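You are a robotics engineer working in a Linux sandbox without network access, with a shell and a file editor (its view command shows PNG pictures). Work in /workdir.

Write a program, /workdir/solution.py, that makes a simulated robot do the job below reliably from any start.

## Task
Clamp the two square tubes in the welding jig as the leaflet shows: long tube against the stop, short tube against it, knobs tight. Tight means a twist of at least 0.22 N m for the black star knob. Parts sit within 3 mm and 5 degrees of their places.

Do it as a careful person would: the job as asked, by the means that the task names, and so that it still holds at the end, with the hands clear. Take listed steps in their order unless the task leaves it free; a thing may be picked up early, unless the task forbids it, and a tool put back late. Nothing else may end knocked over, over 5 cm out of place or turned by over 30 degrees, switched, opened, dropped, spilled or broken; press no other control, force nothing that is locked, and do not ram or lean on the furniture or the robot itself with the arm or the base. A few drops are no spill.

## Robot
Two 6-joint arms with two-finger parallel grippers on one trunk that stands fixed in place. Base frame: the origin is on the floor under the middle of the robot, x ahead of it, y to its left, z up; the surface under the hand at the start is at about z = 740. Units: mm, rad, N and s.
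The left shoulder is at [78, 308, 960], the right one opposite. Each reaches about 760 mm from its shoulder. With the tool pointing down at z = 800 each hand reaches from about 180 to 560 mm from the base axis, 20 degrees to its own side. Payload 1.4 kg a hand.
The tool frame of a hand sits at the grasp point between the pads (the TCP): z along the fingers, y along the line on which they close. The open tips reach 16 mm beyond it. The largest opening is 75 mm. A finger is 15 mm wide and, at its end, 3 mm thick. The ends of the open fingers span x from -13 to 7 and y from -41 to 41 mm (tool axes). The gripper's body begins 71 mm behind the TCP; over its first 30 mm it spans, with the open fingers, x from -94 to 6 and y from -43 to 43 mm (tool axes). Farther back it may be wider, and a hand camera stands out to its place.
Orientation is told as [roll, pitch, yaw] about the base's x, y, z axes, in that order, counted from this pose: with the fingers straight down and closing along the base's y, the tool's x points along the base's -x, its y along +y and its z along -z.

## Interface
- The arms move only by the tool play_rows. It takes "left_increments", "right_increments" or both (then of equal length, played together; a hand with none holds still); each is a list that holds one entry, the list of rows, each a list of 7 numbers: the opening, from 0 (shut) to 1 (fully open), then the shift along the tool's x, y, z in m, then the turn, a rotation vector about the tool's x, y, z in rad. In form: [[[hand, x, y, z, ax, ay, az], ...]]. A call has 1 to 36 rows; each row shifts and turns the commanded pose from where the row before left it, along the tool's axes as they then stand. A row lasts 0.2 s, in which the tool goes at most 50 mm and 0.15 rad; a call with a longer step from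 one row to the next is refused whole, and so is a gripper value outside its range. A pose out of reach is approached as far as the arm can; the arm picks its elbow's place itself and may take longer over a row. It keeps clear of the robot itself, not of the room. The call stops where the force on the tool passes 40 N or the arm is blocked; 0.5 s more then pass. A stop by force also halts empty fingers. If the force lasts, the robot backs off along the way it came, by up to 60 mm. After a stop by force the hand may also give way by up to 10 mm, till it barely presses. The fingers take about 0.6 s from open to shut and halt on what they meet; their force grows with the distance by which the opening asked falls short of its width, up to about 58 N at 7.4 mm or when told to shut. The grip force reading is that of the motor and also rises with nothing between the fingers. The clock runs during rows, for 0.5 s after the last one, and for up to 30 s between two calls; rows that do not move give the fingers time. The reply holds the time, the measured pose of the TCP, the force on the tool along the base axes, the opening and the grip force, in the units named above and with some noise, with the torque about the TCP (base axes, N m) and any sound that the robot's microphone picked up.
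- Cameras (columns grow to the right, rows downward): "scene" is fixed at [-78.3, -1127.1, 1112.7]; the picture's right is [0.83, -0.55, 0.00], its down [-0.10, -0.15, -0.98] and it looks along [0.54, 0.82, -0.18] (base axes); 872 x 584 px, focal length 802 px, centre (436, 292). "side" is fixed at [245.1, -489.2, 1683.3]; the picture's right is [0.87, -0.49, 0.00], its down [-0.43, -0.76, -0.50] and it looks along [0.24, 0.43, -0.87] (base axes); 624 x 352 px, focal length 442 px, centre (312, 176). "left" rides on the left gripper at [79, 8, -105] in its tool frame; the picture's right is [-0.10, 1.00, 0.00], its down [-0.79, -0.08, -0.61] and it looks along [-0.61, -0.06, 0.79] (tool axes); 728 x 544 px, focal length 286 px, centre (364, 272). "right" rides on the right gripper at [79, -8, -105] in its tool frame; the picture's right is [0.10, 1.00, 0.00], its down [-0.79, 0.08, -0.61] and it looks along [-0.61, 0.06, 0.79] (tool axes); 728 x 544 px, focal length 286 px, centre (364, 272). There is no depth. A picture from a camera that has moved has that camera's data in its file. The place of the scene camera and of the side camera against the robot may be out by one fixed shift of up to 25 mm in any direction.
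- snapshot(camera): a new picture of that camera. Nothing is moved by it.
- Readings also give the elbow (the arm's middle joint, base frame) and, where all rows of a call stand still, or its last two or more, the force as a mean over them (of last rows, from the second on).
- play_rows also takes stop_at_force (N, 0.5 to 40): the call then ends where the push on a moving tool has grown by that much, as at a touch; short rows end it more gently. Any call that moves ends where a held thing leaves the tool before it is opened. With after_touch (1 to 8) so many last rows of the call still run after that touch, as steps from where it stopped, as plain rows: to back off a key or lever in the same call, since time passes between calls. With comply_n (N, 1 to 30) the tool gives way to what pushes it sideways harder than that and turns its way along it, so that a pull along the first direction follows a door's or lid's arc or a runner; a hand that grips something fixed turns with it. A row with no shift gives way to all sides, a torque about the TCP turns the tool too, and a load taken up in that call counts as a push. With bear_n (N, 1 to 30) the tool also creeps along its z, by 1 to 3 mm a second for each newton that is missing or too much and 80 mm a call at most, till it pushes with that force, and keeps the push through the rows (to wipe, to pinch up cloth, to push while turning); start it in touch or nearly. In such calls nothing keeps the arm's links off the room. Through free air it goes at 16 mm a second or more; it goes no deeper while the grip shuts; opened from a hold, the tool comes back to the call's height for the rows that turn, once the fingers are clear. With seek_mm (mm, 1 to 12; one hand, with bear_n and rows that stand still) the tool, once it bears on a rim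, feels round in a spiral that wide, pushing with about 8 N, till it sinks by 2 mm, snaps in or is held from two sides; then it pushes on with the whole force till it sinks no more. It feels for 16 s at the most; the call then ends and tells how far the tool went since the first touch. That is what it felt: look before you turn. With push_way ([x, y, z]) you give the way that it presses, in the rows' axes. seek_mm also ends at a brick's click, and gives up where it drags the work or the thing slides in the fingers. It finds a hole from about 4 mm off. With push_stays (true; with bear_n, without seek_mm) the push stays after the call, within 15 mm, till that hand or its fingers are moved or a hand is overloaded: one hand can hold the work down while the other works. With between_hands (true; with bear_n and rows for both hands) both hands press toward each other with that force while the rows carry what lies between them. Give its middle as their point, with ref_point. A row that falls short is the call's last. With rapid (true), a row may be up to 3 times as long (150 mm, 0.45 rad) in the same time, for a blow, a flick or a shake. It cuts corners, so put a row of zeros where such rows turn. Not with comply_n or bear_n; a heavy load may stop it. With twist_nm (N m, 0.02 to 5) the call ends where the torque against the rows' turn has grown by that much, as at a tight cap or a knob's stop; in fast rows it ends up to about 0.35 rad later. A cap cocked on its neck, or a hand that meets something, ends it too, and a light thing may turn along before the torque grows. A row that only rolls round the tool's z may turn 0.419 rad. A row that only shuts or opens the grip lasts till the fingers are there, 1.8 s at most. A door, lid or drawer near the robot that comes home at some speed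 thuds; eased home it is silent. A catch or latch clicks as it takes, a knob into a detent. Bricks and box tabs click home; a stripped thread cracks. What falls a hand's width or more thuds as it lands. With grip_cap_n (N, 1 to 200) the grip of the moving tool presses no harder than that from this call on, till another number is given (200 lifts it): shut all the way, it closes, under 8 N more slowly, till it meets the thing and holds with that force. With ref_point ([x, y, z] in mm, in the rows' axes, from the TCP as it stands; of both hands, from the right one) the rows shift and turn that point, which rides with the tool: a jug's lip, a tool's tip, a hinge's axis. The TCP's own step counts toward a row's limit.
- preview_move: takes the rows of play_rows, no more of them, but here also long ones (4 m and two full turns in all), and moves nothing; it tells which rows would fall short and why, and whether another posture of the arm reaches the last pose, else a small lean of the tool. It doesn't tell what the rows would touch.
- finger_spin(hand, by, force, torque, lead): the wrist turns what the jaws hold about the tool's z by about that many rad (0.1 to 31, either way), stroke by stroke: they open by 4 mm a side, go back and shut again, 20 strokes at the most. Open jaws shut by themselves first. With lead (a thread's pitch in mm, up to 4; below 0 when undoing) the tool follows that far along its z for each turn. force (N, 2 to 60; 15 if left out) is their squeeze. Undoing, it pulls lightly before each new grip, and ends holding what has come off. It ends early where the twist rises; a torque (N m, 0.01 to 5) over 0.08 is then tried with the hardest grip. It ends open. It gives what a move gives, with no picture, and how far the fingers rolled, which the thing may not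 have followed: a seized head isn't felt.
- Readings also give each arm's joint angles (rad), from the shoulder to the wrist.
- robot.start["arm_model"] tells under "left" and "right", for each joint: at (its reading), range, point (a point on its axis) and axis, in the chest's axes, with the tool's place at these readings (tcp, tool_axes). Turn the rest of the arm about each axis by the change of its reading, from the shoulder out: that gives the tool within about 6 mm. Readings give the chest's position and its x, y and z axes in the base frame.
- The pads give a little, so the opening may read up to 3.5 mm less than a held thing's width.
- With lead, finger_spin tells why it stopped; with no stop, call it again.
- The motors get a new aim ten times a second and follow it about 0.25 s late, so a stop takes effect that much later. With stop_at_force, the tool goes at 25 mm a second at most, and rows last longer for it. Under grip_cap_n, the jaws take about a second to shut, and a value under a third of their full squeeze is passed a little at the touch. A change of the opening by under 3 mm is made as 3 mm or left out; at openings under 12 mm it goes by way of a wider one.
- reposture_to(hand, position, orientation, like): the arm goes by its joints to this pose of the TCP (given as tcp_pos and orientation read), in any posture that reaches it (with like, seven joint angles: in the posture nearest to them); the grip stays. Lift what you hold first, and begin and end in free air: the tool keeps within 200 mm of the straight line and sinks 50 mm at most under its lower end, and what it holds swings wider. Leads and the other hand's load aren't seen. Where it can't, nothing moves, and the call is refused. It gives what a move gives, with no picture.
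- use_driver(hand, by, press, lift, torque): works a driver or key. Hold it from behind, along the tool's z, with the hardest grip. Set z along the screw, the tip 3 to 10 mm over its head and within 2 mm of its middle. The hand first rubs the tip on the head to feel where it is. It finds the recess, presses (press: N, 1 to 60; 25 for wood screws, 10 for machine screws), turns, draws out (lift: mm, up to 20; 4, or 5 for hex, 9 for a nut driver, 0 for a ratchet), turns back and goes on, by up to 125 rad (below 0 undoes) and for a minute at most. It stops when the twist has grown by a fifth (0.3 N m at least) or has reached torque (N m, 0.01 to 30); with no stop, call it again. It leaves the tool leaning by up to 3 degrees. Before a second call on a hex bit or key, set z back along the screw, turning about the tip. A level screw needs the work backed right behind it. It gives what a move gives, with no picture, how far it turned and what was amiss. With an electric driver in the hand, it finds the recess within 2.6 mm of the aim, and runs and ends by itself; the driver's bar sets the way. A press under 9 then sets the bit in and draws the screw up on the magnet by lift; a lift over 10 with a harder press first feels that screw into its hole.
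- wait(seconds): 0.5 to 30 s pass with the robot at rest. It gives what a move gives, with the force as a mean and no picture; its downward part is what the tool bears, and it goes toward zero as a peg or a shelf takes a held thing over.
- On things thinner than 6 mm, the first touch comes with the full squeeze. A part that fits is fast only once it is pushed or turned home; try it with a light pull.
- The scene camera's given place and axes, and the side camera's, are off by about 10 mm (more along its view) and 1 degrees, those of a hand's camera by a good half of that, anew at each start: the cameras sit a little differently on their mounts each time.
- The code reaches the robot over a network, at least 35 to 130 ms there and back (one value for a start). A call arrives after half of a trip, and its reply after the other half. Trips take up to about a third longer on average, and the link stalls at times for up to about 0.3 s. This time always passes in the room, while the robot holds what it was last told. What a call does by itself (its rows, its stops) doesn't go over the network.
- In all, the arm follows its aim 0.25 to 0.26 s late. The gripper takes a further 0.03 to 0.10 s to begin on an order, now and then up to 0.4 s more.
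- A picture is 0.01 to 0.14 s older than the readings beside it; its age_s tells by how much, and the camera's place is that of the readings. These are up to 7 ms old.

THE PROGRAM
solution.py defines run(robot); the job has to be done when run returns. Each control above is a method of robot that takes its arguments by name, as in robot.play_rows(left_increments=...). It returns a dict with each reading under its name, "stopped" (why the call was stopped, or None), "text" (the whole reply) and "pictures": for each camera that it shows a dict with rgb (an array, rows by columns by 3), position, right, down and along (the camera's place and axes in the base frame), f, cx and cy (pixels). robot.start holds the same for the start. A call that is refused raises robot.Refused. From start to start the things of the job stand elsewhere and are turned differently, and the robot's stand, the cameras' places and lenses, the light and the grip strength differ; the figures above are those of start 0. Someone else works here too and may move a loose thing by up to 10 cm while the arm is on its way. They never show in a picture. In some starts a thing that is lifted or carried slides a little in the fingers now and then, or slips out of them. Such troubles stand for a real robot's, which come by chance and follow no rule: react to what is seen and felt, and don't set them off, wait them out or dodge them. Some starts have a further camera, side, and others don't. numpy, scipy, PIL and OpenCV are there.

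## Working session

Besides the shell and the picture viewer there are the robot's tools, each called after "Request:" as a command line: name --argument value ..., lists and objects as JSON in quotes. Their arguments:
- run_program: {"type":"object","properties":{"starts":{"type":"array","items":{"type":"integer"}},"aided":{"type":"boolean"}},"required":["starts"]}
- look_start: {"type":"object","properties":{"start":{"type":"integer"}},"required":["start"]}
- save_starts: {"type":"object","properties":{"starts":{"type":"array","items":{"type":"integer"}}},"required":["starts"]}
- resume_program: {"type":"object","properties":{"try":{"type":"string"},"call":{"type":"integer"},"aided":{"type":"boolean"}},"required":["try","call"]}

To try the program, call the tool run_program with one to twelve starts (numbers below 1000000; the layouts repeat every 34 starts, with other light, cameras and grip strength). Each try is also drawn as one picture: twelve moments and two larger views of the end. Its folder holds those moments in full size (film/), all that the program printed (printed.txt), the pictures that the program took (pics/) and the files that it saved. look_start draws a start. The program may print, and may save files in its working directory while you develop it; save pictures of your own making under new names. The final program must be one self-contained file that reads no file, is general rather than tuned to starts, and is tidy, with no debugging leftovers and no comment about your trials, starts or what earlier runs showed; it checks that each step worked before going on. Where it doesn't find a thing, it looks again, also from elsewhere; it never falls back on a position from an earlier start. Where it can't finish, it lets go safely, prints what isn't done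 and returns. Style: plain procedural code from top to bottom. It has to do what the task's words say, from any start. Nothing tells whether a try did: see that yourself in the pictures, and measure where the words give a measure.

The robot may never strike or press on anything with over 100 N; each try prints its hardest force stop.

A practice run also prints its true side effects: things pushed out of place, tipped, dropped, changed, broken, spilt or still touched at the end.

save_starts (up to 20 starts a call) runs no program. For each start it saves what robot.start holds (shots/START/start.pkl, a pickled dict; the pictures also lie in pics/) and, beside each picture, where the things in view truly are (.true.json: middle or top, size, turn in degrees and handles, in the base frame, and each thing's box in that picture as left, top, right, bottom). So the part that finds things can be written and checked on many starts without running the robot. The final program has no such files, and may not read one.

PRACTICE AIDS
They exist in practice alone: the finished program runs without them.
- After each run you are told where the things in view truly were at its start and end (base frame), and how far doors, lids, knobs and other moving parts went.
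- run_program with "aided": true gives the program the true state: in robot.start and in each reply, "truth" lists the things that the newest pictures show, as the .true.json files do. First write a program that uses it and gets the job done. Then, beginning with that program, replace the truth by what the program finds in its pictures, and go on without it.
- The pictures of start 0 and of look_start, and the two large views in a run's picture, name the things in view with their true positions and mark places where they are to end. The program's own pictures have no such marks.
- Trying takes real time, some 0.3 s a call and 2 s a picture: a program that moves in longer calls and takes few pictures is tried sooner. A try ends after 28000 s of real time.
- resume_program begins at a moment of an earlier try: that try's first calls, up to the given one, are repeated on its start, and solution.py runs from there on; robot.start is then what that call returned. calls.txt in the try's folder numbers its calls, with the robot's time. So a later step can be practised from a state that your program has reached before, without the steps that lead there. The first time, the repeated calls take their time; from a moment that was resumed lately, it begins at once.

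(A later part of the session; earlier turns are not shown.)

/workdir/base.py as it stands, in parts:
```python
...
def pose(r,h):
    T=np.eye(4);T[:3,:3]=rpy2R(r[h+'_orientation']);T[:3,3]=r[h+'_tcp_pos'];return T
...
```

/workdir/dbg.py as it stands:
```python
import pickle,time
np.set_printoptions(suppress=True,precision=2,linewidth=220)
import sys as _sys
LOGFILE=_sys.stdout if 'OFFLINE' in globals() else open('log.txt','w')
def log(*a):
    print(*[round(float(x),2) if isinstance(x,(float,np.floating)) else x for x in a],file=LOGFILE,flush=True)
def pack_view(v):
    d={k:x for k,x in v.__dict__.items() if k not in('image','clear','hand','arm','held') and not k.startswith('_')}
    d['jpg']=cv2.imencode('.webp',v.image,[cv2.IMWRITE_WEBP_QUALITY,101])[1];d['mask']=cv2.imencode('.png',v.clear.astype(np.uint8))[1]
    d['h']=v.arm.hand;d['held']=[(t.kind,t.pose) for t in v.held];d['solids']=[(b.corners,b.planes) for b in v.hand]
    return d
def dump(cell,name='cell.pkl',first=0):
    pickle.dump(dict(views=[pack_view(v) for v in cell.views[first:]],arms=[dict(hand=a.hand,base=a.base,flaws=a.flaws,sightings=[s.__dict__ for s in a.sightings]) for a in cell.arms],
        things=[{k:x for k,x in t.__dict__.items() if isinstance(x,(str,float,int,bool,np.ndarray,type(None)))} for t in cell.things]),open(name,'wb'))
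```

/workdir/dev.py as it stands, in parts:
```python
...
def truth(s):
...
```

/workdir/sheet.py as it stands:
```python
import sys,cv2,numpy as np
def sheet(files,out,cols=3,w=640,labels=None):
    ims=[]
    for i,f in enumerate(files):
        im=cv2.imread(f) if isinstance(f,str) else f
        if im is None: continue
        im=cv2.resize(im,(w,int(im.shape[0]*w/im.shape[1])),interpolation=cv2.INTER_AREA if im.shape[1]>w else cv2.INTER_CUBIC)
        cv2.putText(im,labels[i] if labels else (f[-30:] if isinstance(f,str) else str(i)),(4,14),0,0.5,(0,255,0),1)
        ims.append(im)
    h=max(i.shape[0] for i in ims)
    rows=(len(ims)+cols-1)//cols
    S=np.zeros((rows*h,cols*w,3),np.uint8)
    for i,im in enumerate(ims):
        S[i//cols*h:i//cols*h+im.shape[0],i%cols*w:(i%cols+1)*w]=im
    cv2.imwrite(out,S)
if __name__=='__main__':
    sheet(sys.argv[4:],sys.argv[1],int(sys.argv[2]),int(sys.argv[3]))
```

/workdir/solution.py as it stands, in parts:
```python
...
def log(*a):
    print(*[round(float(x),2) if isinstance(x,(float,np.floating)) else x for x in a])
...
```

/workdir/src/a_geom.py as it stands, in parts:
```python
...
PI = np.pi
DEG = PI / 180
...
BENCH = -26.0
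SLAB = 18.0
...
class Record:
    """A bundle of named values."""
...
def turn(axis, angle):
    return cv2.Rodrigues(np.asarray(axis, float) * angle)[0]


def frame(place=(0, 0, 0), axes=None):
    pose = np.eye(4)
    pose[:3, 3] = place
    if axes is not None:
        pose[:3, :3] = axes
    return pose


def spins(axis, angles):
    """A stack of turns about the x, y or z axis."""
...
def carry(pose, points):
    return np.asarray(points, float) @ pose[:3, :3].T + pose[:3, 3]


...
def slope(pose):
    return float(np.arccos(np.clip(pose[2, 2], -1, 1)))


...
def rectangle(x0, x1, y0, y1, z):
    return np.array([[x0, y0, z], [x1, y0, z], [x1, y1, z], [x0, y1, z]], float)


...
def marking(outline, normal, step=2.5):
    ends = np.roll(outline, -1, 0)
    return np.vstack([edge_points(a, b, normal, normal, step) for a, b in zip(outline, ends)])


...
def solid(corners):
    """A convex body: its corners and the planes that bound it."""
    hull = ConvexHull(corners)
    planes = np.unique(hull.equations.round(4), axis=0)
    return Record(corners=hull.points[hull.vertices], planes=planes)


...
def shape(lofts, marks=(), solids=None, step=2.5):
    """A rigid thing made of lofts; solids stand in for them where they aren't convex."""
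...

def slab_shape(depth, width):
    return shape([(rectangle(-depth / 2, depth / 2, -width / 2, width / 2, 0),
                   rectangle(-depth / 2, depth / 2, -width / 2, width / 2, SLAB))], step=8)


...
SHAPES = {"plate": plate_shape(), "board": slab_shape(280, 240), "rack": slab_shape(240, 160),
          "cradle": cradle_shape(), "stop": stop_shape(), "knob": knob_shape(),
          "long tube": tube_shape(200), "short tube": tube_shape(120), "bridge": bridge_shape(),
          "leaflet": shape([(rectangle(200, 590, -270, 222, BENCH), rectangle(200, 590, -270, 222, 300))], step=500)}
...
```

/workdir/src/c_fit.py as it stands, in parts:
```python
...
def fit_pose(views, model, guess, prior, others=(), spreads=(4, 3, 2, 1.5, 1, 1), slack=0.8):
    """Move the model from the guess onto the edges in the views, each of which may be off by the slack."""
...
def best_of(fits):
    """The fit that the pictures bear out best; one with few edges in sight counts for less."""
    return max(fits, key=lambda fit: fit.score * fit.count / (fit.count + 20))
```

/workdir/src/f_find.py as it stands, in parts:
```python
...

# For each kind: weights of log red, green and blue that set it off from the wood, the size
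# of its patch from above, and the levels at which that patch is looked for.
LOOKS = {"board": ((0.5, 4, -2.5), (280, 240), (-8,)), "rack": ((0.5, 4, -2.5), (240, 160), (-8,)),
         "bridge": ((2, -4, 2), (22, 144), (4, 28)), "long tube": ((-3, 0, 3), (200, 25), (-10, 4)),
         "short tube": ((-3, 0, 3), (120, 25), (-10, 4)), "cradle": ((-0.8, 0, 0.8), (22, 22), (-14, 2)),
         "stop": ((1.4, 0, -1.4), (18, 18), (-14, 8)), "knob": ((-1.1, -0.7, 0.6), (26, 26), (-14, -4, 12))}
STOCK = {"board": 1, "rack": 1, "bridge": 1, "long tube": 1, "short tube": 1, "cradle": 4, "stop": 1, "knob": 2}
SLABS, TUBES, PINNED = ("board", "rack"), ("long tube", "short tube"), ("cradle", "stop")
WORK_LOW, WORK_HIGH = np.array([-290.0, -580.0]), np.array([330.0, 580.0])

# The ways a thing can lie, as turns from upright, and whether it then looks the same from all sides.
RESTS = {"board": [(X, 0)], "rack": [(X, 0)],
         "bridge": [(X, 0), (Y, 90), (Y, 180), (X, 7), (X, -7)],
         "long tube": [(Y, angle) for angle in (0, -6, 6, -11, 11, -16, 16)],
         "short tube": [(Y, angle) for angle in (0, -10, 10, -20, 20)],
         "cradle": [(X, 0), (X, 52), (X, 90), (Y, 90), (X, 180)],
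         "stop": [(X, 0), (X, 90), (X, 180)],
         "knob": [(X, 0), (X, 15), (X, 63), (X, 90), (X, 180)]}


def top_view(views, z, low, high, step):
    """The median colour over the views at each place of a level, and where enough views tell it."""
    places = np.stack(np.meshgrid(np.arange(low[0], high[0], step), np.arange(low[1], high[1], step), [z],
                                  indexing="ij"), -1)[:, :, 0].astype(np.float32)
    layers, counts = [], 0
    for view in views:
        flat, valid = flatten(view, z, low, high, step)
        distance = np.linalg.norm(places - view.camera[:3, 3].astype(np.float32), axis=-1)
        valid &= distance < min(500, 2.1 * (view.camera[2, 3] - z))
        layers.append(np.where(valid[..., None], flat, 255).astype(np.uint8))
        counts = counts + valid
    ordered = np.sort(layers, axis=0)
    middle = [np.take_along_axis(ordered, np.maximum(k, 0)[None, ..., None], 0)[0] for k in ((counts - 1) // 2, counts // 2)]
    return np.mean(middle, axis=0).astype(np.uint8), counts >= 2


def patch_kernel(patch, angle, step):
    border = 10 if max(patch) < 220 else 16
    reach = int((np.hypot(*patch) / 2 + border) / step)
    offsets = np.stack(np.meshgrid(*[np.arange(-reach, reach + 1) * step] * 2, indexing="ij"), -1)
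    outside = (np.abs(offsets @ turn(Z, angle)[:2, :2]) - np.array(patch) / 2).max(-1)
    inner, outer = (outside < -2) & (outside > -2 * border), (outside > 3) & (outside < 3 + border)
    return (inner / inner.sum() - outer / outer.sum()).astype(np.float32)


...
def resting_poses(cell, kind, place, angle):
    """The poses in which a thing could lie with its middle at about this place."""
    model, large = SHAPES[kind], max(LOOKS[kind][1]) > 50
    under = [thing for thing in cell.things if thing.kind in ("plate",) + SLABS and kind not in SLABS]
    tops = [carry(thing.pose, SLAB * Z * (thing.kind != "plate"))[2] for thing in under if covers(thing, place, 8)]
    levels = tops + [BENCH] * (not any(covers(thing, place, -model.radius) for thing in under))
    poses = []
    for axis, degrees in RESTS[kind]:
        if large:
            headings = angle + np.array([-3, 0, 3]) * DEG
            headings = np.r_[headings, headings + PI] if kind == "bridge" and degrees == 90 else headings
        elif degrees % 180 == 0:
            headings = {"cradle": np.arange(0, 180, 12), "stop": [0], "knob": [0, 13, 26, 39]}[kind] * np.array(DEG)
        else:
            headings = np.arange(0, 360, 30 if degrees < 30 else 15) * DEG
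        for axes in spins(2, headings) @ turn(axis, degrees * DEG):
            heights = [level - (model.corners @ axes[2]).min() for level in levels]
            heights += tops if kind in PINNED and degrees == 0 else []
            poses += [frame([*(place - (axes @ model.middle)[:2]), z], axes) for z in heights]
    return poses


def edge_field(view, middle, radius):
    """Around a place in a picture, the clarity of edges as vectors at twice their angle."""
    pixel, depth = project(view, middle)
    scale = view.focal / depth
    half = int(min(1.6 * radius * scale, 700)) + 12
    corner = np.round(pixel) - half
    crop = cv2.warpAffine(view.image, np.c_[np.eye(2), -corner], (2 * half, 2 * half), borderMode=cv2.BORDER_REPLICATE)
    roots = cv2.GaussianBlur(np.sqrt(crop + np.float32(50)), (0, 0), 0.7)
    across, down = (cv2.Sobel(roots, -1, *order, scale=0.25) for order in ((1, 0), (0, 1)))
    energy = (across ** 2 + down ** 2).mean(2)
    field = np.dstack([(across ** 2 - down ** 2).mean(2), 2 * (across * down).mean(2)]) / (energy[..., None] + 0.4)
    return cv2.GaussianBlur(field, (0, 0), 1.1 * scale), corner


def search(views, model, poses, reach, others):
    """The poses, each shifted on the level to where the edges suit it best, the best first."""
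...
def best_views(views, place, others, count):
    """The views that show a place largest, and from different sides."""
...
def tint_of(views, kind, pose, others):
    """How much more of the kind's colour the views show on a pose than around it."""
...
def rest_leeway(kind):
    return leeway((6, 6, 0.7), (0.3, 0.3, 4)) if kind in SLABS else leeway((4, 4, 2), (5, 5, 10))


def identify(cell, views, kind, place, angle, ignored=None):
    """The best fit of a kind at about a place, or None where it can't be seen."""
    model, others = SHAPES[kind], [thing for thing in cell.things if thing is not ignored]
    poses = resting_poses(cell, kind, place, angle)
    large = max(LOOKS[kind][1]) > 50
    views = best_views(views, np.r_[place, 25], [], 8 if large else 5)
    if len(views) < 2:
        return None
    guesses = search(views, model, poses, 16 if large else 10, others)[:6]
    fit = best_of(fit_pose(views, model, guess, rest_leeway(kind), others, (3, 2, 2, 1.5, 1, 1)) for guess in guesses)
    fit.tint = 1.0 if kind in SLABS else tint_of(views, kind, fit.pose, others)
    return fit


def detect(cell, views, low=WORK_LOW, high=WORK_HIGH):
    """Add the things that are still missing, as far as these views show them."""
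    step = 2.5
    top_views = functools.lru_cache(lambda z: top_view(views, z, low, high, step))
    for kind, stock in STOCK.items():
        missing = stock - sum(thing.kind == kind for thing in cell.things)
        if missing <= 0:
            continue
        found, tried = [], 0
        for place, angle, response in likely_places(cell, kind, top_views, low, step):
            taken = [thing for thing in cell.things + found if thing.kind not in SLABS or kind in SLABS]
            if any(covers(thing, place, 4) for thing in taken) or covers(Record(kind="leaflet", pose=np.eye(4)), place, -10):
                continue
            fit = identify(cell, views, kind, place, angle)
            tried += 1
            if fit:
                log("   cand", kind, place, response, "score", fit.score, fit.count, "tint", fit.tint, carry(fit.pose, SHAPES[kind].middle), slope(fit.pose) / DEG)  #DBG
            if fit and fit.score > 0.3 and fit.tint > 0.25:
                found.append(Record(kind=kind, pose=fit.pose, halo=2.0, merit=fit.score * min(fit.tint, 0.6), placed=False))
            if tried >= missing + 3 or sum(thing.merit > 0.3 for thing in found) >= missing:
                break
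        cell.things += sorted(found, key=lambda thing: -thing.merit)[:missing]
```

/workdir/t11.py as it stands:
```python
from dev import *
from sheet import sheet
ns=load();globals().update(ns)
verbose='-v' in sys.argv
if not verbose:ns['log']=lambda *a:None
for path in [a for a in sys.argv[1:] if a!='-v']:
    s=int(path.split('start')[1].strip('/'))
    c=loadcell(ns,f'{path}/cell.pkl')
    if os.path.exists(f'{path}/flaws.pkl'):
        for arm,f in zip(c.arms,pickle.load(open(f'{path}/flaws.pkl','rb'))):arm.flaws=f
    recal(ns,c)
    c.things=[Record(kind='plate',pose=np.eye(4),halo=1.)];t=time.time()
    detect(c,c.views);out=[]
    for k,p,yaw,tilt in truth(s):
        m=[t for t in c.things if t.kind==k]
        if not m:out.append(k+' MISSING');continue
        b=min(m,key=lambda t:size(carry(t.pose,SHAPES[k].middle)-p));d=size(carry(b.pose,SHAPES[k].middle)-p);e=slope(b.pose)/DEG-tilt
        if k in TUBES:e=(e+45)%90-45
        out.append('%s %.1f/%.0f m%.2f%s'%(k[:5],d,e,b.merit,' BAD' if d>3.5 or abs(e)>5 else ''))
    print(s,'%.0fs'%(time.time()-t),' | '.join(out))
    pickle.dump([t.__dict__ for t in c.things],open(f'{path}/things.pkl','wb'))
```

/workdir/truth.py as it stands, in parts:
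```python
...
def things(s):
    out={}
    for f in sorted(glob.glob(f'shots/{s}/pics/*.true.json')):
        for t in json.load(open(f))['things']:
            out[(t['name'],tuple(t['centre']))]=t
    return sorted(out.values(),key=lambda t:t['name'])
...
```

View /workdir/v/a.png

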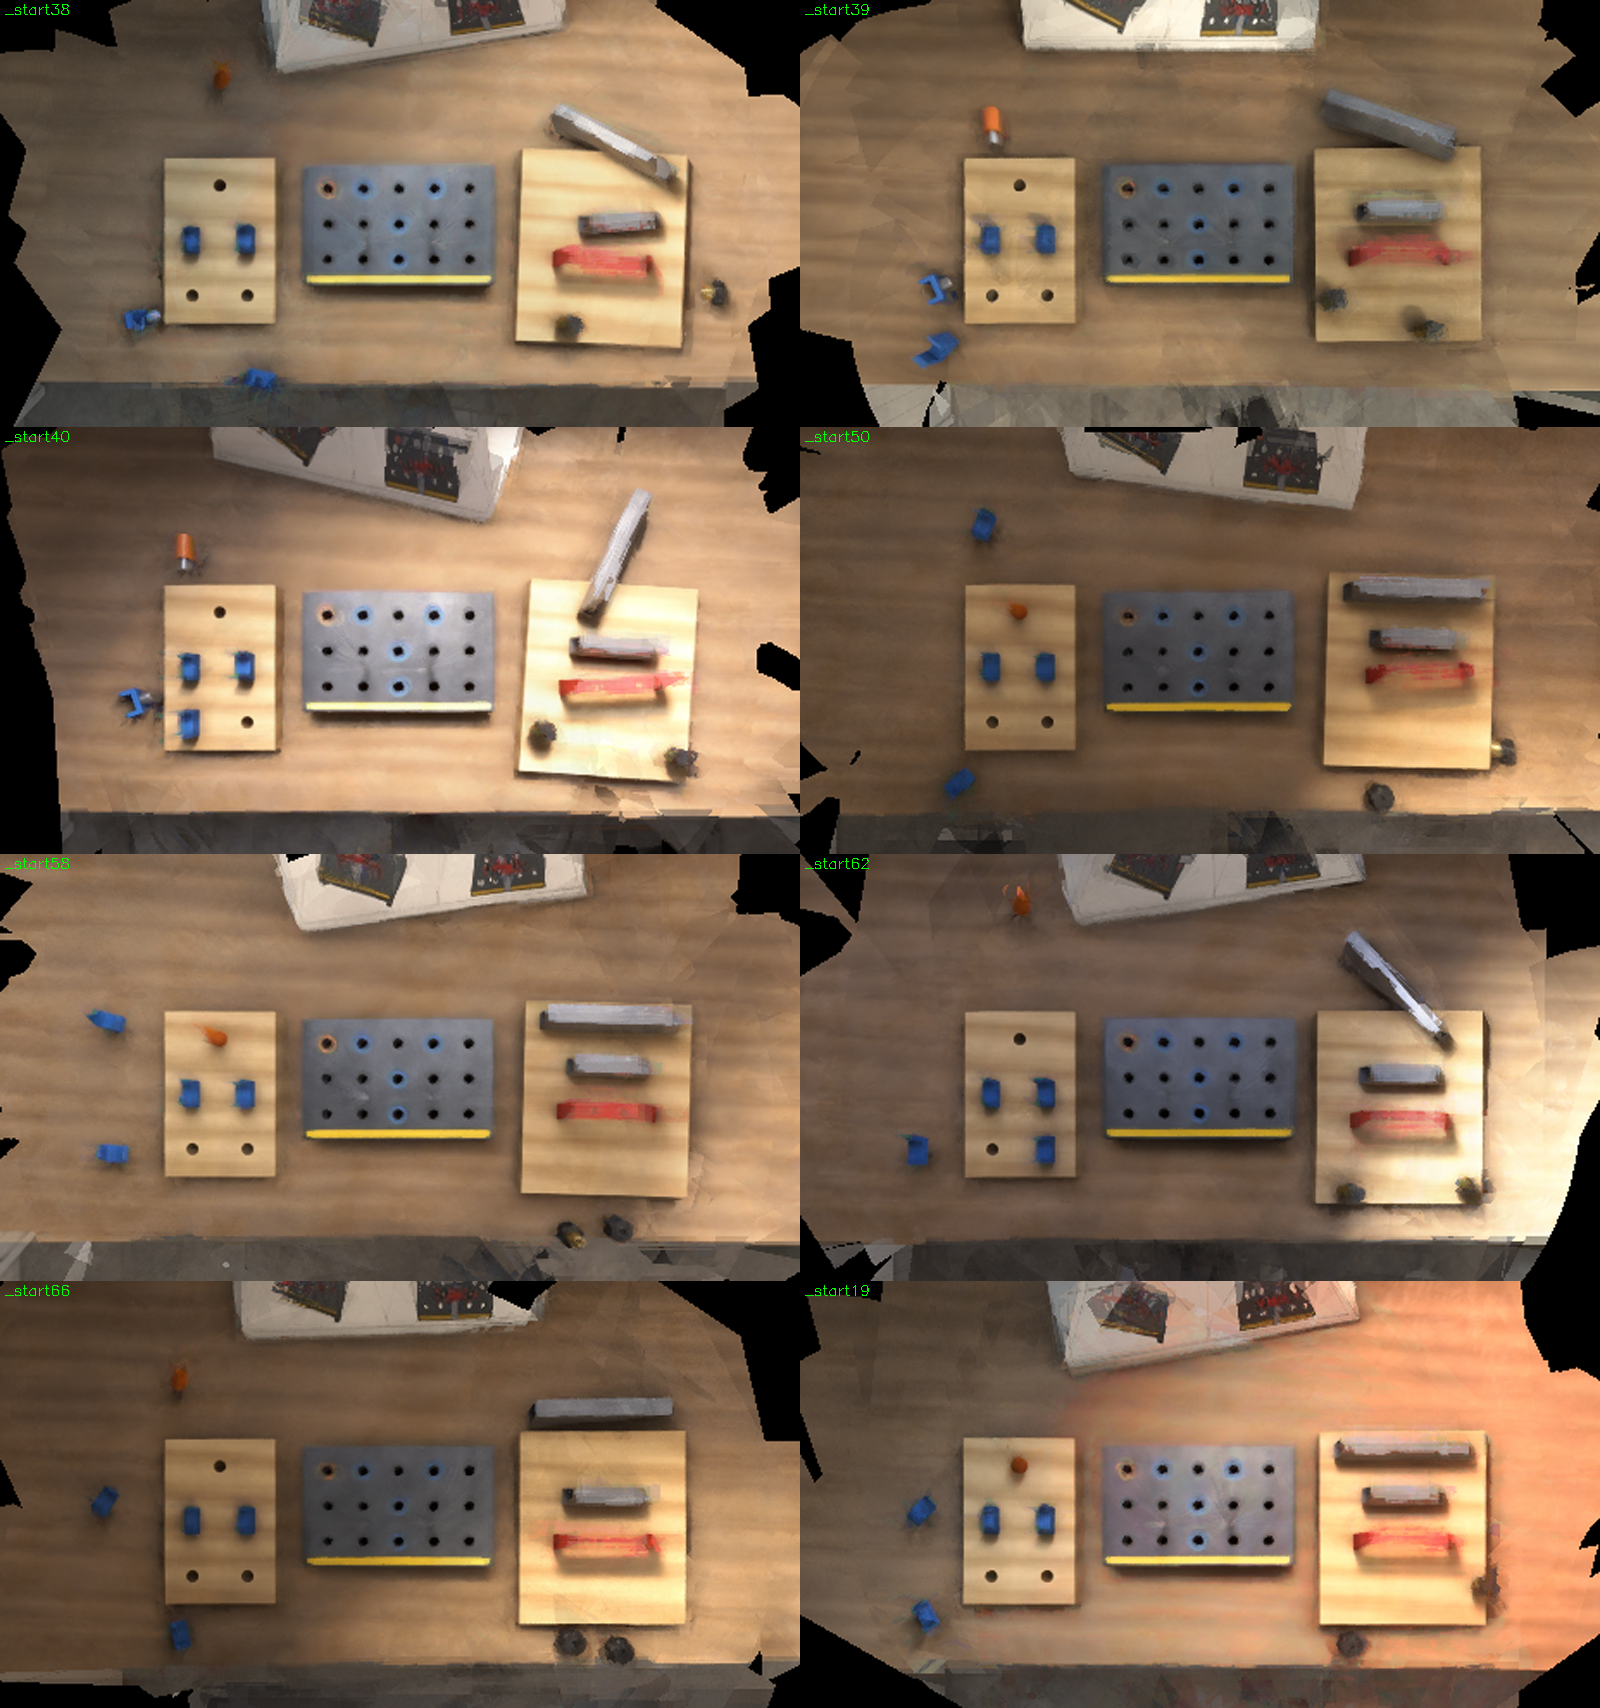

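```bash
cd /workdir && python3 - <<'EOF'
p='src/f_find.py';s=open(p).read()
a=s.index('def patch_kernel');b=s.index('def edge_field')
s=s[:a]+'''def patch_kernel(patch, angle, step, border):
    """A filter for the mean within a rectangle, less the mean in a border around it if it has one."""
    reach = int((np.hypot(*patch) / 2 + border) / step)
    offsets = np.stack(np.meshgrid(*[np.arange(-reach, reach + 1) * step] * 2, indexing="ij"), -1)
    outside = (np.abs(offsets @ turn(Z, angle)[:2, :2]) - np.array(patch) / 2).max(-1)
    inner, outer = outside < -0.2 * border, (outside > 3) & (outside < 3 + border)
    return (inner / inner.sum() - outer / max(outer.sum(), 1)).astype(np.float32)


def rims(colours):
    """A picture whose sum over a patch counts the patch's rim where it is lighter than the outside."""
    slopes = np.array(np.gradient(cv2.GaussianBlur(np.log(colours[..., 1] + np.float32(12)), (0, 0), 1.2)))
    slopes /= np.hypot(*slopes) + 0.06
    return -np.gradient(slopes[0], axis=0) - np.gradient(slopes[1], axis=1)


def likely_places(kind, top_views, low, step):
    """Places and headings where a patch of the kind's colour lies, the clearest first."""
    weights, patch, levels = LOOKS[kind]
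    responses, angles = [], np.arange(0, PI, 2 * DEG) if max(patch) > 50 else [0.0]
    for z in levels:
        colours, valid = top_views(z)
        if kind in SLABS:
            tint, border = 20 * rims(colours), 0
        else:
            contrast = np.log((colours + np.float32(12)) / (cv2.medianBlur(colours, 41) + np.float32(12)))
            tint, border = np.clip(contrast @ np.float32(weights), 0, 1.2), 10
        responses.append([cv2.filter2D(tint * valid, -1, patch_kernel(patch, angle, step, border)) for angle in angles])
    responses = np.max(responses, axis=0)
    response = responses.max(0)
    rows, columns = np.nonzero((response == cv2.dilate(response, np.ones((9, 9)))) & (response > 0.12))
    order = np.argsort(-response[rows, columns])
    return [(low + step * np.array([i, j]), angles[responses[:, i, j].argmax()]) for i, j in zip(rows[order], columns[order])]


def distance_from(thing, place):
    """How far a place lies outside the thing's footprint; below zero within it."""
    outline = cv2.convexHull(carry(thing.pose, SHAPES[thing.kind].corners)[:, :2].astype(np.float32))
    return -cv2.pointPolygonTest(outline, (float(place[0]), float(place[1])), True)


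def top_of(support):
    return carry(support.pose, SLAB * Z * (support.kind in SLABS))[2]


def resting_axes(kind, angle):
    """The ways in which a thing can lie on a level, with whether it is upright in each."""
    for axis, degrees in RESTS[kind]:
        if max(LOOKS[kind][1]) > 50:
            headings = angle + np.array([-3, 0, 3]) * DEG - PI / 2 * (kind == "bridge")
            headings = np.r_[headings, headings + PI] if degrees == 90 else headings
        elif degrees % 180 == 0:
            headings = {"cradle": np.arange(0, 180, 12), "stop": [0], "knob": [0, 15, 30, 45]}[kind] * np.array(DEG)
        else:
            headings = np.arange(0, 360, 15) * DEG
        for axes in spins(2, headings) @ rest_turn(kind, axis, degrees):
            yield axes, degrees % 180 == 0


def rest_turn(kind, axis, degrees):
    return turn(axis, degrees * DEG)


def set_on(kind, axes, place, level):
    """The pose of a thing with its middle over a place and its lowest corner on a level."""
    model = SHAPES[kind]
    return frame([*(place[:2] - (axes @ model.middle)[:2]), level - (model.corners @ axes[2]).min()], axes)


def resting_poses(cell, kind, place, angle):
    """The poses in which a thing could lie, stick in a hole or lean on an edge at about this place."""
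    radius = SHAPES[kind].radius
    supports = [(thing, distance_from(thing, place)) for thing in cell.things
                if thing.kind in SUPPORTS and kind not in SLABS]
    tops = [top_of(thing) for thing, distance in supports if distance < 8]
    levels = tops + [BENCH] * all(distance > -8 for _, distance in supports)
    hinges = []
    for support, distance in supports:
        if abs(distance) < radius and kind not in PINNED:
            outward = max((sign * support.pose[:3, axis] for axis in (0, 1) for sign in (-1, 1)),
                          key=lambda way: place @ way[:2] - (carry(support.pose, SHAPES[support.kind].corners) @ way).max())
            hinges.append(np.cross(Z, outward))
    poses = []
    for axes, level in resting_axes(kind, angle):
        poses += [set_on(kind, axes, place, z) for z in levels]
        if level and kind in PINNED and axes[2, 2] > 0:
            poses += [frame([*place, z], axes) for z in tops]
        for hinge, lean in itertools.product(hinges * level, np.array([6, 10, 14, 19, 25]) * DEG):
            poses.append(set_on(kind, turn(hinge, lean) @ axes, place, BENCH))
            if kind in TUBES:
                poses.append(set_on(kind, turn(np.sign(hinge @ axes[:, 1]) * axes[:, 1], lean) @ axes, place, BENCH))
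    return poses


'''+s[b:]
s=s.replace('''        for axes in spins(2, headings) @ rest_turn(kind, axis, degrees):
            yield axes, degrees % 180 == 0


def rest_turn(kind, axis, degrees):
    return turn(axis, degrees * DEG)
''','''        for axes in spins(2, headings) @ turn(axis, degrees * DEG):
            yield axes, degrees % 180 == 0
''').replace('with whether it is upright in each','and whether its own z then stands plumb')
a=s.index('# For each kind');b=s.index('def top_view')
s=s[:a]+'''# For each kind: weights of log red, green and blue that set it off from the wood, the size
# of its patch from above, and the levels at which that patch is looked for.
LOOKS = {"board": (None, (280, 240), (-8,)), "rack": (None, (240, 160), (-8,)),
         "bridge": ((2, -4, 2), (144, 22), (4, 28)), "long tube": ((-3, 0, 3), (200, 25), (-10, 4)),
         "short tube": ((-3, 0, 3), (120, 25), (-10, 4)), "cradle": ((-0.8, 0, 0.8), (22, 22), (-14, 2)),
         "stop": ((1.4, 0, -1.4), (18, 18), (-14, 8)), "knob": ((-1.1, -0.7, 0.6), (26, 26), (-14, -4, 12))}
STOCK = {"board": 1, "rack": 1, "bridge": 1, "long tube": 1, "short tube": 1, "cradle": 4, "stop": 1, "knob": 2}
SLABS, TUBES, PINNED = ("board", "rack"), ("long tube", "short tube"), ("cradle", "stop")
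SUPPORTS = ("plate",) + SLABS
WORK_LOW, WORK_HIGH = np.array([-290.0, -580.0]), np.array([330.0, 580.0])

# The ways a thing can lie on a level, as turns from upright in degrees.
RESTS = {"board": [(X, 0)], "rack": [(X, 0)], "long tube": [(X, 0)], "short tube": [(X, 0)],
         "bridge": [(X, 0), (Y, 90), (Y, 180)],
         "cradle": [(X, 0), (X, 52), (X, 90), (Y, 90), (X, 180)],
         "stop": [(X, 0), (X, 90), (X, 180)],
         "knob": [(X, 0), (X, 68), (X, 90), (X, 180)]}


'''+s[b:]
a=s.index('def detect')
s=s[:a]+'''def detect(cell, views, low=WORK_LOW, high=WORK_HIGH):
    """Add the things that are still missing, as far as these views show them."""
    step = 2.5
    top_views = functools.lru_cache(lambda z: top_view(views, z, low, high, step))
    for kind, stock in STOCK.items():
        missing = stock - sum(thing.kind == kind for thing in cell.things)
        found, tried = [], 0
        for place, angle in likely_places(kind, top_views, low, step) if missing else []:
            taken = [thing for thing in cell.things + found if thing.kind not in SUPPORTS or kind in SLABS]
            if any(distance_from(thing, place) < 4 for thing in taken):
                continue
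            fit = identify(cell, views, kind, place, angle)
            tried += 1
            if fit: log("   cand", kind, place, "score", fit.score, fit.count, "tint", fit.tint, carry(fit.pose, SHAPES[kind].middle), slope(fit.pose) / DEG)  #DBG
            if fit and fit.score > 0.3 and fit.tint > 0.25:
                found.append(Record(kind=kind, pose=fit.pose, halo=2.0, merit=fit.score * min(fit.tint, 0.6), placed=False))
            if tried >= missing + 4 or sum(thing.merit > 0.3 for thing in found) >= missing:
                break
        cell.things += sorted(found, key=lambda thing: -thing.merit)[:missing]
'''
open(p,'w').write(s)
p='src/a_geom.py';s=open(p).read()
s=s.replace('''def slab_shape(depth, width):
    return shape([(rectangle(-depth / 2, depth / 2, -width / 2, width / 2, 0),
                   rectangle(-depth / 2, depth / 2, -width / 2, width / 2, SLAB))], step=8)
''','''def slab_shape(depth, width):
    low, high = (rectangle(-depth / 2, depth / 2, -width / 2, width / 2, z) for z in (0, SLAB))
    return shape([], [marking(high, Z, 8)], [solid(np.vstack([low, high]))])
''')
open(p,'w').write(s)
p='t11.py';s=open(p).read()
s=s.replace("c.things=[Record(kind='plate',pose=np.eye(4),halo=1.)]","c.things=[Record(kind='plate',pose=np.eye(4),halo=1.),Record(kind='leaflet',pose=np.eye(4),halo=-30.)]")
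open(p,'w').write(s)
EOF
(python3 t11.py -v runs/009_start{38,39,40,50} > o1.txt 2>&1 & python3 t11.py -v runs/009_start{58,62,66,19} > o2.txt 2>&1; wait); grep -hv cand o1.txt o2.txt
```

```text
38 17s knob 0.7/0 m0.46 | knob 2.6/1 m0.43 | cradl 0.8/0 m0.50 | cradl 6.4/38 m0.30 BAD | cradl 1.5/0 m0.51 | cradl 1.0/0 m0.50 | rack 1.1/0 m0.57 | long  3.3/0 m0.48 | stop 1.6/0 m0.49 | bridg 1.1/0 m0.50 | short 2.4/3 m0.51 | board 1.4/0 m0.48
39 19s knob 1.2/0 m0.47 | knob 1.0/1 m0.48 | cradl 4.8/-1 m0.31 BAD | cradl 3.2/1 m0.39 | cradl 1.5/0 m0.52 | cradl 1.4/0 m0.50 | rack 0.6/0 m0.57 | long  3.6/-1 m0.51 BAD | stop 14.3/0 m0.31 BAD | bridg 0.7/0 m0.55 | short 2.3/1 m0.52 | board 1.2/0 m0.51
40 20s knob 1.2/0 m0.49 | knob 3.2/0 m0.49 | cradl 1.6/0 m0.47 | cradl 1.3/0 m0.48 | cradl 1.5/0 m0.50 | cradl 1.5/0 m0.48 | rack 0.8/0 m0.56 | long  3.2/-0 m0.49 | stop 1.3/-0 m0.46 | bridg 1.7/0 m0.53 | short 3.3/2 m0.50 | board 2.2/0 m0.50
50 20s knob 81.9/69 m0.24 BAD | knob 1.8/1 m0.36 | cradl 1.0/0 m0.50 | cradl 1.1/0 m0.50 | cradl 1.6/0 m0.51 | cradl 1.0/0 m0.49 | rack 1.0/0 m0.58 | long  2.1/0 m0.53 | stop 2.3/1 m0.55 | bridg 1.5/0 m0.52 | short 2.9/1 m0.51 | board 1.4/0 m0.46
58 16s knob 0.7/-1 m0.49 | knob 1.1/1 m0.48 | cradl 0.6/0 m0.45 | cradl 3.8/0 m0.33 BAD | cradl 1.0/0 m0.47 | cradl 0.8/0 m0.46 | rack 0.4/0 m0.57 | long  1.9/2 m0.54 | stop 0.7/0 m0.53 | bridg 0.9/0 m0.54 | short 2.6/1 m0.50 | board 1.4/0 m0.47
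62 17s knob 0.6/0 m0.48 | knob 0.8/0 m0.49 | cradl 0.8/0 m0.49 | cradl 0.7/0 m0.50 | cradl 0.9/0 m0.50 | cradl 0.5/0 m0.49 | rack 0.6/0 m0.56 | long  1.4/-0 m0.46 | stop 1.1/0 m0.54 | bridg 0.8/0 m0.55 | short 0.5/2 m0.52 | board 1.1/0 m0.54
66 20s knob 2.0/0 m0.49 | knob 70.2/0 m0.49 BAD | cradl 2.1/0 m0.47 | cradl 0.4/0 m0.48 | cradl 1.4/0 m0.47 | cradl 1.3/0 m0.48 | rack 0.6/0 m0.57 | long  1.5/0 m0.51 | stop 3.1/0 m0.49 | bridg 0.9/0 m0.55 | short 1.0/0 m0.51 | board 1.1/0 m0.56
19 24s knob 4.0/16 m0.28 BAD | knob 1.5/0 m0.48 | cradl 2.3/0 m0.50 | cradl 1.7/0 m0.51 | cradl 78.7/0 m0.52 BAD | cradl 1.9/0 m0.52 | rack 1.4/0 m0.57 | long  1.4/2 m0.53 | stop 2.4/1 m0.54 | bridg 0.7/0 m0.54 | short 0.9/1 m0.52 | board 0.8/0 m0.47
```

```bash
cd /workdir && grep -h -E "cand (cradle|stop|knob)|^[0-9]" o1.txt o2.txt | cut -c1-110 | awk '!/score 0.[789]/' ; python3 - <<'EOF'
from dev import *
for s in (38,39,50,58,66,19):print(s,[(k[:2],p.astype(int).tolist(),t) for k,p,y,t in truth(s) if k in('cradle','knob','stop')])
EOF
```

```text
   cand cradle [-135.  385.] score 0.5 854 tint 0.85 [-134.42  375.41   -5.94] 90.36
38 17s knob 0.7/0 m0.46 | knob 2.6/1 m0.43 | cradl 0.8/0 m0.50 | cradl 6.4/38 m0.30 BAD | cradl 1.5/0 m0.51 | 
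   cand cradle [-187.5  385. ] score 0.65 958 tint 1.06 [-175.16  371.92   -7.32] 1.03
   cand cradle [-197.5  405. ] score 0.36 1211 tint 0.63 [-187.87  391.15   -6.33] 91.64
   cand cradle [-102.5  380. ] score 0.51 1105 tint 0.88 [-91.68 376.95 -14.64] 89.42
   cand stop [-75. -25.] score 0.26 605 tint -0.08 [-62.93 -16.59  12.49] 80.13
   cand stop [-75.  -77.5] score 0.31 536 tint 0.69 [-79.26 -87.63  11.08] 84.86
   cand stop [167.5 300. ] score 0.51 532 tint 1.02 [161.14 302.02 -14.51] 90.05
39 19s knob 1.2/0 m0.47 | knob 1.0/1 m0.48 | cradl 4.8/-1 m0.31 BAD | cradl 3.2/1 m0.39 | cradl 1.5/0 m0.52 | 
   cand knob [  47.5 -262.5] score 0.39 381 tint 0.0 [  58.1  -271.76    5.66] 69.95
40 20s knob 1.2/0 m0.49 | knob 3.2/0 m0.49 | cradl 1.6/0 m0.47 | cradl 1.3/0 m0.48 | cradl 1.5/0 m0.50 | cradl
   cand knob [-155.  -447.5] score 0.6 543 tint 0.82 [-142.93 -439.75  -10.84] 61.96
   cand knob [-177.5 -342.5] score 0.39 394 tint 1.0 [-167.51 -350.53  -11.57] 70.14
   cand knob [-175. -325.] score 0.4 390 tint 0.92 [-167.19 -332.56  -11.35] 68.54
   cand knob [ 52.5 -50. ] score 0.29 654 tint 0.31 [ 52.75 -46.36  16.82] 87.71
   cand knob [-190.  -242.5] score 0.36 659 tint 0.7 [-200.17 -250.2    -9.1 ] 26.21
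   cand knob [52.5 52.5] score 0.31 656 tint 0.18 [48.74 48.94 16.88] 91.65
50 20s knob 81.9/69 m0.24 BAD | knob 1.8/1 m0.36 | cradl 1.0/0 m0.50 | cradl 1.1/0 m0.50 | cradl 1.6/0 m0.51 |
   cand cradle [ 90. 435.] score 0.56 973 tint 1.13 [ 85.78 422.09  -7.33] 0.41
58 16s knob 0.7/-1 m0.49 | knob 1.1/1 m0.48 | cradl 0.6/0 m0.45 | cradl 3.8/0 m0.33 BAD | cradl 1.0/0 m0.47 | 
62 17s knob 0.6/0 m0.48 | knob 0.8/0 m0.49 | cradl 0.8/0 m0.49 | cradl 0.7/0 m0.50 | cradl 0.9/0 m0.50 | cradl
   cand knob [ 120.  -282.5] score 0.36 450 tint 0.0 [ 128.41 -272.3   -10.63] 96.39
   cand knob [ 120. -245.] score 0.45 330 tint 0.1 [ 122.71 -245.17  -12.91] 61.36
   cand knob [ 122.5 -315. ] score 0.35 300 tint -0.04 [ 120.38 -304.68  -10.53] 172.52
   cand knob [ 122.5 -357.5] score 0.35 404 tint 0.16 [ 111.61 -365.42  -11.14] 87.03
   cand knob [ 52.5 -50. ] score 0.29 556 tint 0.13 [ 51.21 -52.2   15.43] 87.99
66 20s knob 2.0/0 m0.49 | knob 70.2/0 m0.49 BAD | cradl 2.1/0 m0.47 | cradl 0.4/0 m0.48 | cradl 1.4/0 m0.47 | 
   cand cradle [-245.  -477.5] score 0.36 938 tint 0.05 [-245.16 -482.44   -7.7 ] 13.2
   cand cradle [-192.5 -215. ] score 0.38 840 tint 0.21 [-190.15 -217.68   -8.78] 50.01
   cand cradle [ 72.5 120. ] score 0.25 726 tint 0.14 [ 62.57 115.15   3.79] 3.88
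   cand cradle [-112.5 -405. ] score 0.4 991 tint 0.01 [-110.23 -406.82   11.16] 91.61
   cand knob [-10.  302.5] score 0.38 676 tint 1.66 [-15.74 302.96   6.31] 178.4
   cand knob [-247.5 -470. ] score 0.34 638 tint 0.06 [-247.62 -468.26  -11.31] 66.22
   cand knob [-182.5 -205. ] score 0.47 588 tint 0.69 [-194.79 -217.03   -9.77] 16.08
   cand knob [ 52.5 -50. ] score 0.29 643 tint 0.74 [ 52.81 -56.24  13.89] 71.21
   cand knob [ -95. -110.] score 0.33 443 tint 1.0 [ -91.42 -119.57  -12.12] 64.1
19 24s knob 4.0/16 m0.28 BAD | knob 1.5/0 m0.48 | cradl 2.3/0 m0.50 | cradl 1.7/0 m0.51 | cradl 78.7/0 m0.52 B
38 [('kn', [-141, -238, 6], 0), ('kn', [-94, -457, -9], 90), ('cr', [-221, 200, -6], 0), ('cr', [-133, 370, -9], 52), ('cr', [-20, 300, -4], 0), ('cr', [-20, 220, -4], 0), ('st', [216, 257, -1], 0)]
39 [('kn', [-108, -186, 6], 0), ('kn', [-151, -321, 6], 0), ('cr', [-87, 378, -15], 90), ('cr', [-173, 370, -6], 0), ('cr', [-20, 300, -4], 0), ('cr', [-20, 220, -4], 0), ('st', [147, 300, -15], 90)]
50 [('kn', [-207, -261, -12], 0), ('kn', [-143, -438, -11], 61), ('cr', [185, 312, -6], 0), ('cr', [-187, 347, -6], 0), ('cr', [-20, 300, -4], 0), ('cr', [-20, 220, -4], 0), ('st', [60, 260, 1], 0)]
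58 [('kn', [-230, -253, -12], 180), ('kn', [-214, -315, -12], 0), ('cr', [-106, 413, -6], 0), ('cr', [84, 419, -6], 0), ('cr', [-20, 300, -4], 0), ('cr', [-20, 220, -4], 0), ('st', [60, 260, 1], 0)]
66 [('kn', [-193, -248, -12], 0), ('kn', [-205, -317, -12], 0), ('cr', [8, 428, -6], 0), ('cr', [-186, 318, -6], 0), ('cr', [-20, 300, -4], 0), ('cr', [-20, 220, -4], 0), ('st', [186, 319, -1], 0)]
19 [('kn', [-198, -218, -12], 0), ('kn', [-113, -405, 6], 0), ('cr', [-6, 401, -6], 0), ('cr', [-157, 394, -6], 0), ('cr', [-20, 300, -4], 0), ('cr', [-20, 220, -4], 0), ('st', [60, 260, 1], 0)]
```

```bash
cd /workdir && python3 - <<'EOF'
p='src/f_find.py';s=open(p).read()
s=s.replace("np.clip(contrast @ np.float32(weights), 0, 1.2), 10","np.log1p(np.maximum(contrast @ np.float32(weights), 0)), 10")
s=s.replace('''    inner, outer = outside < -0.2 * border, (outside > 3) & (outside < 3 + border)
    return (inner / inner.sum() - outer / max(outer.sum(), 1)).astype(np.float32)''','''    inner, outer = outside < 0, (outside > border) & (outside < 2 * border)
    return (inner / inner.sum() - 0.7 * outer / max(outer.sum(), 1)).astype(np.float32)''').replace("np.hypot(*patch) / 2 + border) / step","np.hypot(*patch) / 2 + 2 * border) / step")
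a=s.index('def identify')
s=s[:a]+'''def identify(cell, views, kind, place, angle):
    """The thing of this kind that lies at about a place, or None where the views don't bear it out."""
    model, large = SHAPES[kind], max(LOOKS[kind][1]) > 50
    for _ in range(2):
        chosen = best_views(views, np.r_[place, 25], [], 8 if large else 5)
        if len(chosen) < 2:
            return None
        guesses = search(chosen, model, resting_poses(cell, kind, place, angle), 16, cell.things)[:8]
        fit = best_of(fit_pose(chosen, model, guess, rest_leeway(kind), cell.things, (3, 2, 2, 1.5, 1, 1)) for guess in guesses)
        tint = 1.0 if kind in SLABS else tint_of(chosen, kind, fit.pose, cell.things)
        log("   cand", kind, place, "score", fit.score, fit.count, "tint", tint, carry(fit.pose, model.middle), slope(fit.pose) / DEG)  #DBG
        if fit.score > GOOD_FIT and tint > 0.25:
            return Record(kind=kind, pose=fit.pose, halo=2.0, placed=False, score=fit.score)
        if fit.score < 0.4 or tint < 0.25:
            break
        place = carry(fit.pose, model.middle)[:2]
    return None


def detect(cell, views, low=WORK_LOW, high=WORK_HIGH):
    """Add the things that are still missing, as far as these views show them."""
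    step = 2.5
    top_views = functools.lru_cache(lambda z: top_view(views, z, low, high, step))

    def is_free(kind, place):
        return all(distance_from(thing, place) > 2 for thing in cell.things if thing.kind not in SUPPORTS or kind in SLABS)

    for kind in STOCK:
        misses = 0
        for place, angle in likely_places(kind, top_views, low, step) if missing(cell, kind) else []:
            if missing(cell, kind) and misses < 5 and is_free(kind, place):
                thing = identify(cell, views, kind, place, angle)
                if thing and is_free(kind, carry(thing.pose, SHAPES[kind].middle)):
                    cell.things.append(thing)
                else:
                    misses += 1


def missing(cell, kind):
    return STOCK[kind] - sum(thing.kind == kind for thing in cell.things)
'''
s=s.replace('SUPPORTS = ("plate",) + SLABS\n','SUPPORTS = ("plate",) + SLABS\nGOOD_FIT = 0.64\n')
open(p,'w').write(s)
p='t11.py';s=open(p).read()
s=s.replace("b.merit","b.score").replace("' BAD' if d>3.5","' BAD' if d>4")
open(p,'w').write(s)
EOF
(python3 t11.py -v runs/009_start{38,39,40,50} > o1.txt 2>&1 & python3 t11.py -v runs/009_start{58,62,66,19} > o2.txt 2>&1; wait); cat o1.txt o2.txt | awk '!/score 0.[789]/' | cut -c1-270
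```

```text
   cand short tube [-22.5 257.5] score 0.36 836 tint 1.5 [-19.4  270.17   3.96] 1.82
   cand knob [-105.  -467.5] score 0.68 617 tint 0.86 [ -96.25 -455.42   -9.83] 90.55
38 18s knob 0.7/1 m0.76 | knob 2.9/1 m0.68 | cradl 0.8/0 m0.84 | cradl 1.1/1 m0.79 | cradl 1.5/0 m0.84 | cradl 1.0/0 m0.83 | rack 1.1/0 m0.95 | long  2.6/-0 m0.78 | stop 2.0/0 m0.82 | bridg 1.1/0 m0.84 | short 2.4/2 m0.86 | board 1.4/0 m0.81
39 18s knob 1.2/0 m0.78 | knob 1.0/1 m0.81 | cradl 2.1/-0 m0.81 | cradl 1.5/0 m0.75 | cradl 1.1/0 m0.79 | cradl 1.4/0 m0.84 | rack 0.6/0 m0.95 | long  3.5/-1 m0.87 | stop 2.0/0 m0.77 | bridg 0.7/0 m0.92 | short 2.3/1 m0.87 | board 1.2/0 m0.86
   cand long tube [-42.5 297.5] score 0.33 962 tint 0.81 [-41.31 313.54   3.47] 0.8
   cand long tube [-92.5 297.5] score 0.32 1157 tint -0.03 [-102.5   299.1   -12.87] 4.12
   cand short tube [-60. 295.] score 0.45 658 tint 0.0 [-62.53 298.84 -13.1 ] 4.1
   cand short tube [-22.5 255. ] score 0.38 828 tint 1.34 [-19.9  268.79   2.66] 3.37
   cand short tube [-85.  347.5] score 0.33 1202 tint 1.24 [-84.76 337.69   0.35] 14.36
   cand short tube [-47.5 332.5] score 0.32 865 tint 1.02 [-45.36 332.5   -4.35] 7.11
   cand short tube [  0.  297.5] score 0.29 651 tint 0.0 [-20.72 297.93 -13.3 ] 5.45
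40 22s knob 1.2/0 m0.82 | knob 2.5/1 m0.84 | cradl 1.6/0 m0.78 | cradl 1.3/0 m0.80 | cradl 1.5/0 m0.84 | cradl 1.5/0 m0.80 | rack 0.8/0 m0.94 | long  3.3/-0 m0.82 | stop 1.3/-0 m0.76 | bridg 1.6/1 m0.89 | short tube MISSING | board 2.2/0 m0.83
50 17s knob 0.4/0 m0.78 | knob 2.1/1 m0.74 | cradl 1.0/0 m0.83 | cradl 1.1/0 m0.83 | cradl 1.7/0 m0.85 | cradl 1.0/0 m0.82 | rack 1.0/0 m0.96 | long  2.1/0 m0.88 | stop 2.3/1 m0.91 | bridg 1.8/0 m0.87 | short 2.9/1 m0.85 | board 1.4/0 m0.76
58 18s knob 0.7/-1 m0.81 | knob 1.1/1 m0.81 | cradl 0.9/0 m0.75 | cradl 1.2/0 m0.74 | cradl 1.0/0 m0.79 | cradl 0.6/0 m0.75 | rack 0.4/0 m0.95 | long  1.9/2 m0.90 | stop 0.7/0 m0.88 | bridg 0.9/0 m0.90 | short 2.6/1 m0.84 | board 1.4/0 m0.79
   cand short tube [-60.  217.5] score 0.49 746 tint 0.0 [-59.39 220.29 -13.55] 3.0
   cand short tube [-22.5 257.5] score 0.39 802 tint 1.69 [-19.02 252.61   4.48] 1.08
62 20s knob 0.6/0 m0.81 | knob 0.8/0 m0.82 | cradl 0.8/0 m0.81 | cradl 0.7/0 m0.83 | cradl 0.9/0 m0.83 | cradl 0.6/0 m0.82 | rack 0.6/0 m0.93 | long  1.0/-0 m0.77 | stop 1.2/0 m0.90 | bridg 0.8/0 m0.92 | short 0.5/2 m0.87 | board 1.1/0 m0.90
   cand cradle [-50.   0.] score 0.29 1115 tint 0.02 [-53.17  -3.15  20.76] 177.79
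   cand cradle [0. 0.] score 0.27 911 tint 0.08 [ 0.65 10.3  10.31] 87.73
   cand cradle [-57.5 120. ] score 0.3 1010 tint 0.02 [-55.76 125.83  17.21] 50.88
   cand cradle [50. 50.] score 0.29 967 tint 0.06 [48.08 48.78 18.35] 87.29
   cand knob [-22.5 300. ] score 0.4 627 tint 1.82 [-14.77 293.67   7.6 ] 70.23
   cand knob [ 125.  -272.5] score 0.36 313 tint 0.0 [ 141.51 -270.06   -7.3 ] 145.18
   cand knob [ 125.  -312.5] score 0.37 338 tint -0.02 [ 124.58 -296.95  -11.22] 63.99
66 25s knob 2.3/1 m0.82 | knob 1.0/0 m0.83 | cradl 2.1/0 m0.78 | cradl 0.4/0 m0.80 | cradl 80.8/0 m0.80 BAD | cradl 1.3/0 m0.80 | rack 0.6/0 m0.95 | long  1.4/0 m0.84 | stop 3.1/0 m0.82 | bridg 1.1/0 m0.92 | short 1.0/0 m0.86 | board 1.1/0 m0.94
   cand short tube [-22.5 257.5] score 0.44 810 tint 1.47 [-19.11 253.08   3.47] 0.05
   cand short tube [-19.11 253.08] score 0.43 783 tint 1.29 [-19.26 253.12   3.55] 0.1
   cand short tube [  0.  217.5] score 0.35 680 tint 0.0 [ -5.86 199.83 -11.15] 22.14
   cand short tube [-55.  217.5] score 0.4 707 tint 0.0 [-65.33 199.15 -11.58] 16.93
   cand short tube [-190.  385.] score 0.28 1186 tint 0.77 [-201.94  385.51  -12.86] 5.27
   cand short tube [-17.5 412.5] score 0.27 1155 tint 1.0 [-35.47 429.65 -13.92] 2.12
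   cand cradle [-195.  -217.5] score 0.4 961 tint 0.13 [-195.15 -219.29   -5.54] 92.01
   cand cradle [ -25.  -392.5] score 0.28 857 tint -0.03 [ -11.16 -376.81   11.79] 176.95
   cand cradle [-245. -475.] score 0.36 945 tint 0.09 [-245.21 -484.37   -8.16] 13.33
   cand cradle [ 72.5 120. ] score 0.32 1011 tint -0.05 [ 55.79 104.42  10.42] 88.39
   cand knob [-25. 300.] score 0.38 580 tint 1.43 [-19.37 303.43   6.89] 88.06
19 24s knob 0.7/1 m0.77 | knob 1.5/0 m0.80 | cradl 2.3/0 m0.84 | cradl 1.5/0 m0.84 | cradl 78.7/0 m0.86 BAD | cradl 1.9/0 m0.86 | rack 1.4/0 m0.95 | long  1.4/2 m0.88 | stop 2.2/1 m0.90 | bridg 0.7/0 m0.91 | short tube MISSING | board 0.8/0 m0.79
```

```bash
cd /workdir && grep -E "cand cradle|^[0-9]" o2.txt | cut -c1-120 | tail -18
```

```text
   cand cradle [-20.  217.5] score 0.8 753 tint 1.13 [-20.33 219.22  -4.98] 0.31
   cand cradle [-20.  297.5] score 0.8 685 tint 0.0 [-20.01 299.86  -5.54] 0.25
   cand cradle [  7.5 430. ] score 0.78 982 tint 0.98 [  8.22 426.67  -7.6 ] 0.33
   cand cradle [-187.5  315. ] score 0.8 975 tint 1.08 [-185.79  317.65   -6.16] 0.25
   cand cradle [-50.   0.] score 0.29 1115 tint 0.02 [-53.17  -3.15  20.76] 177.79
   cand cradle [0. 0.] score 0.27 911 tint 0.08 [ 0.65 10.3  10.31] 87.73
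   cand cradle [-57.5 120. ] score 0.3 1010 tint 0.02 [-55.76 125.83  17.21] 50.88
   cand cradle [50. 50.] score 0.29 967 tint 0.06 [48.08 48.78 18.35] 87.29
66 25s knob 2.3/1 m0.82 | knob 1.0/0 m0.83 | cradl 2.1/0 m0.78 | cradl 0.4/0 m0.80 | cradl 80.8/0 m0.80 BAD | cradl 1.3/
   cand cradle [-20.  217.5] score 0.86 699 tint 1.03 [-19.27 221.32  -5.09] 0.31
   cand cradle [-22.5 300. ] score 0.86 734 tint 0.0 [-18.92 301.55  -5.21] 0.19
   cand cradle [-160.   392.5] score 0.84 1023 tint 1.05 [-157.11  395.38   -6.66] 0.17
   cand cradle [ -5. 405.] score 0.84 964 tint 0.95 [ -4.65 402.52  -7.08] 0.08
   cand cradle [-195.  -217.5] score 0.4 961 tint 0.13 [-195.15 -219.29   -5.54] 92.01
   cand cradle [ -25.  -392.5] score 0.28 857 tint -0.03 [ -11.16 -376.81   11.79] 176.95
   cand cradle [-245. -475.] score 0.36 945 tint 0.09 [-245.21 -484.37   -8.16] 13.33
   cand cradle [ 72.5 120. ] score 0.32 1011 tint -0.05 [ 55.79 104.42  10.42] 88.39
19 24s knob 0.7/1 m0.77 | knob 1.5/0 m0.80 | cradl 2.3/0 m0.84 | cradl 1.5/0 m0.84 | cradl 78.7/0 m0.86 BAD | cradl 1.9/
```

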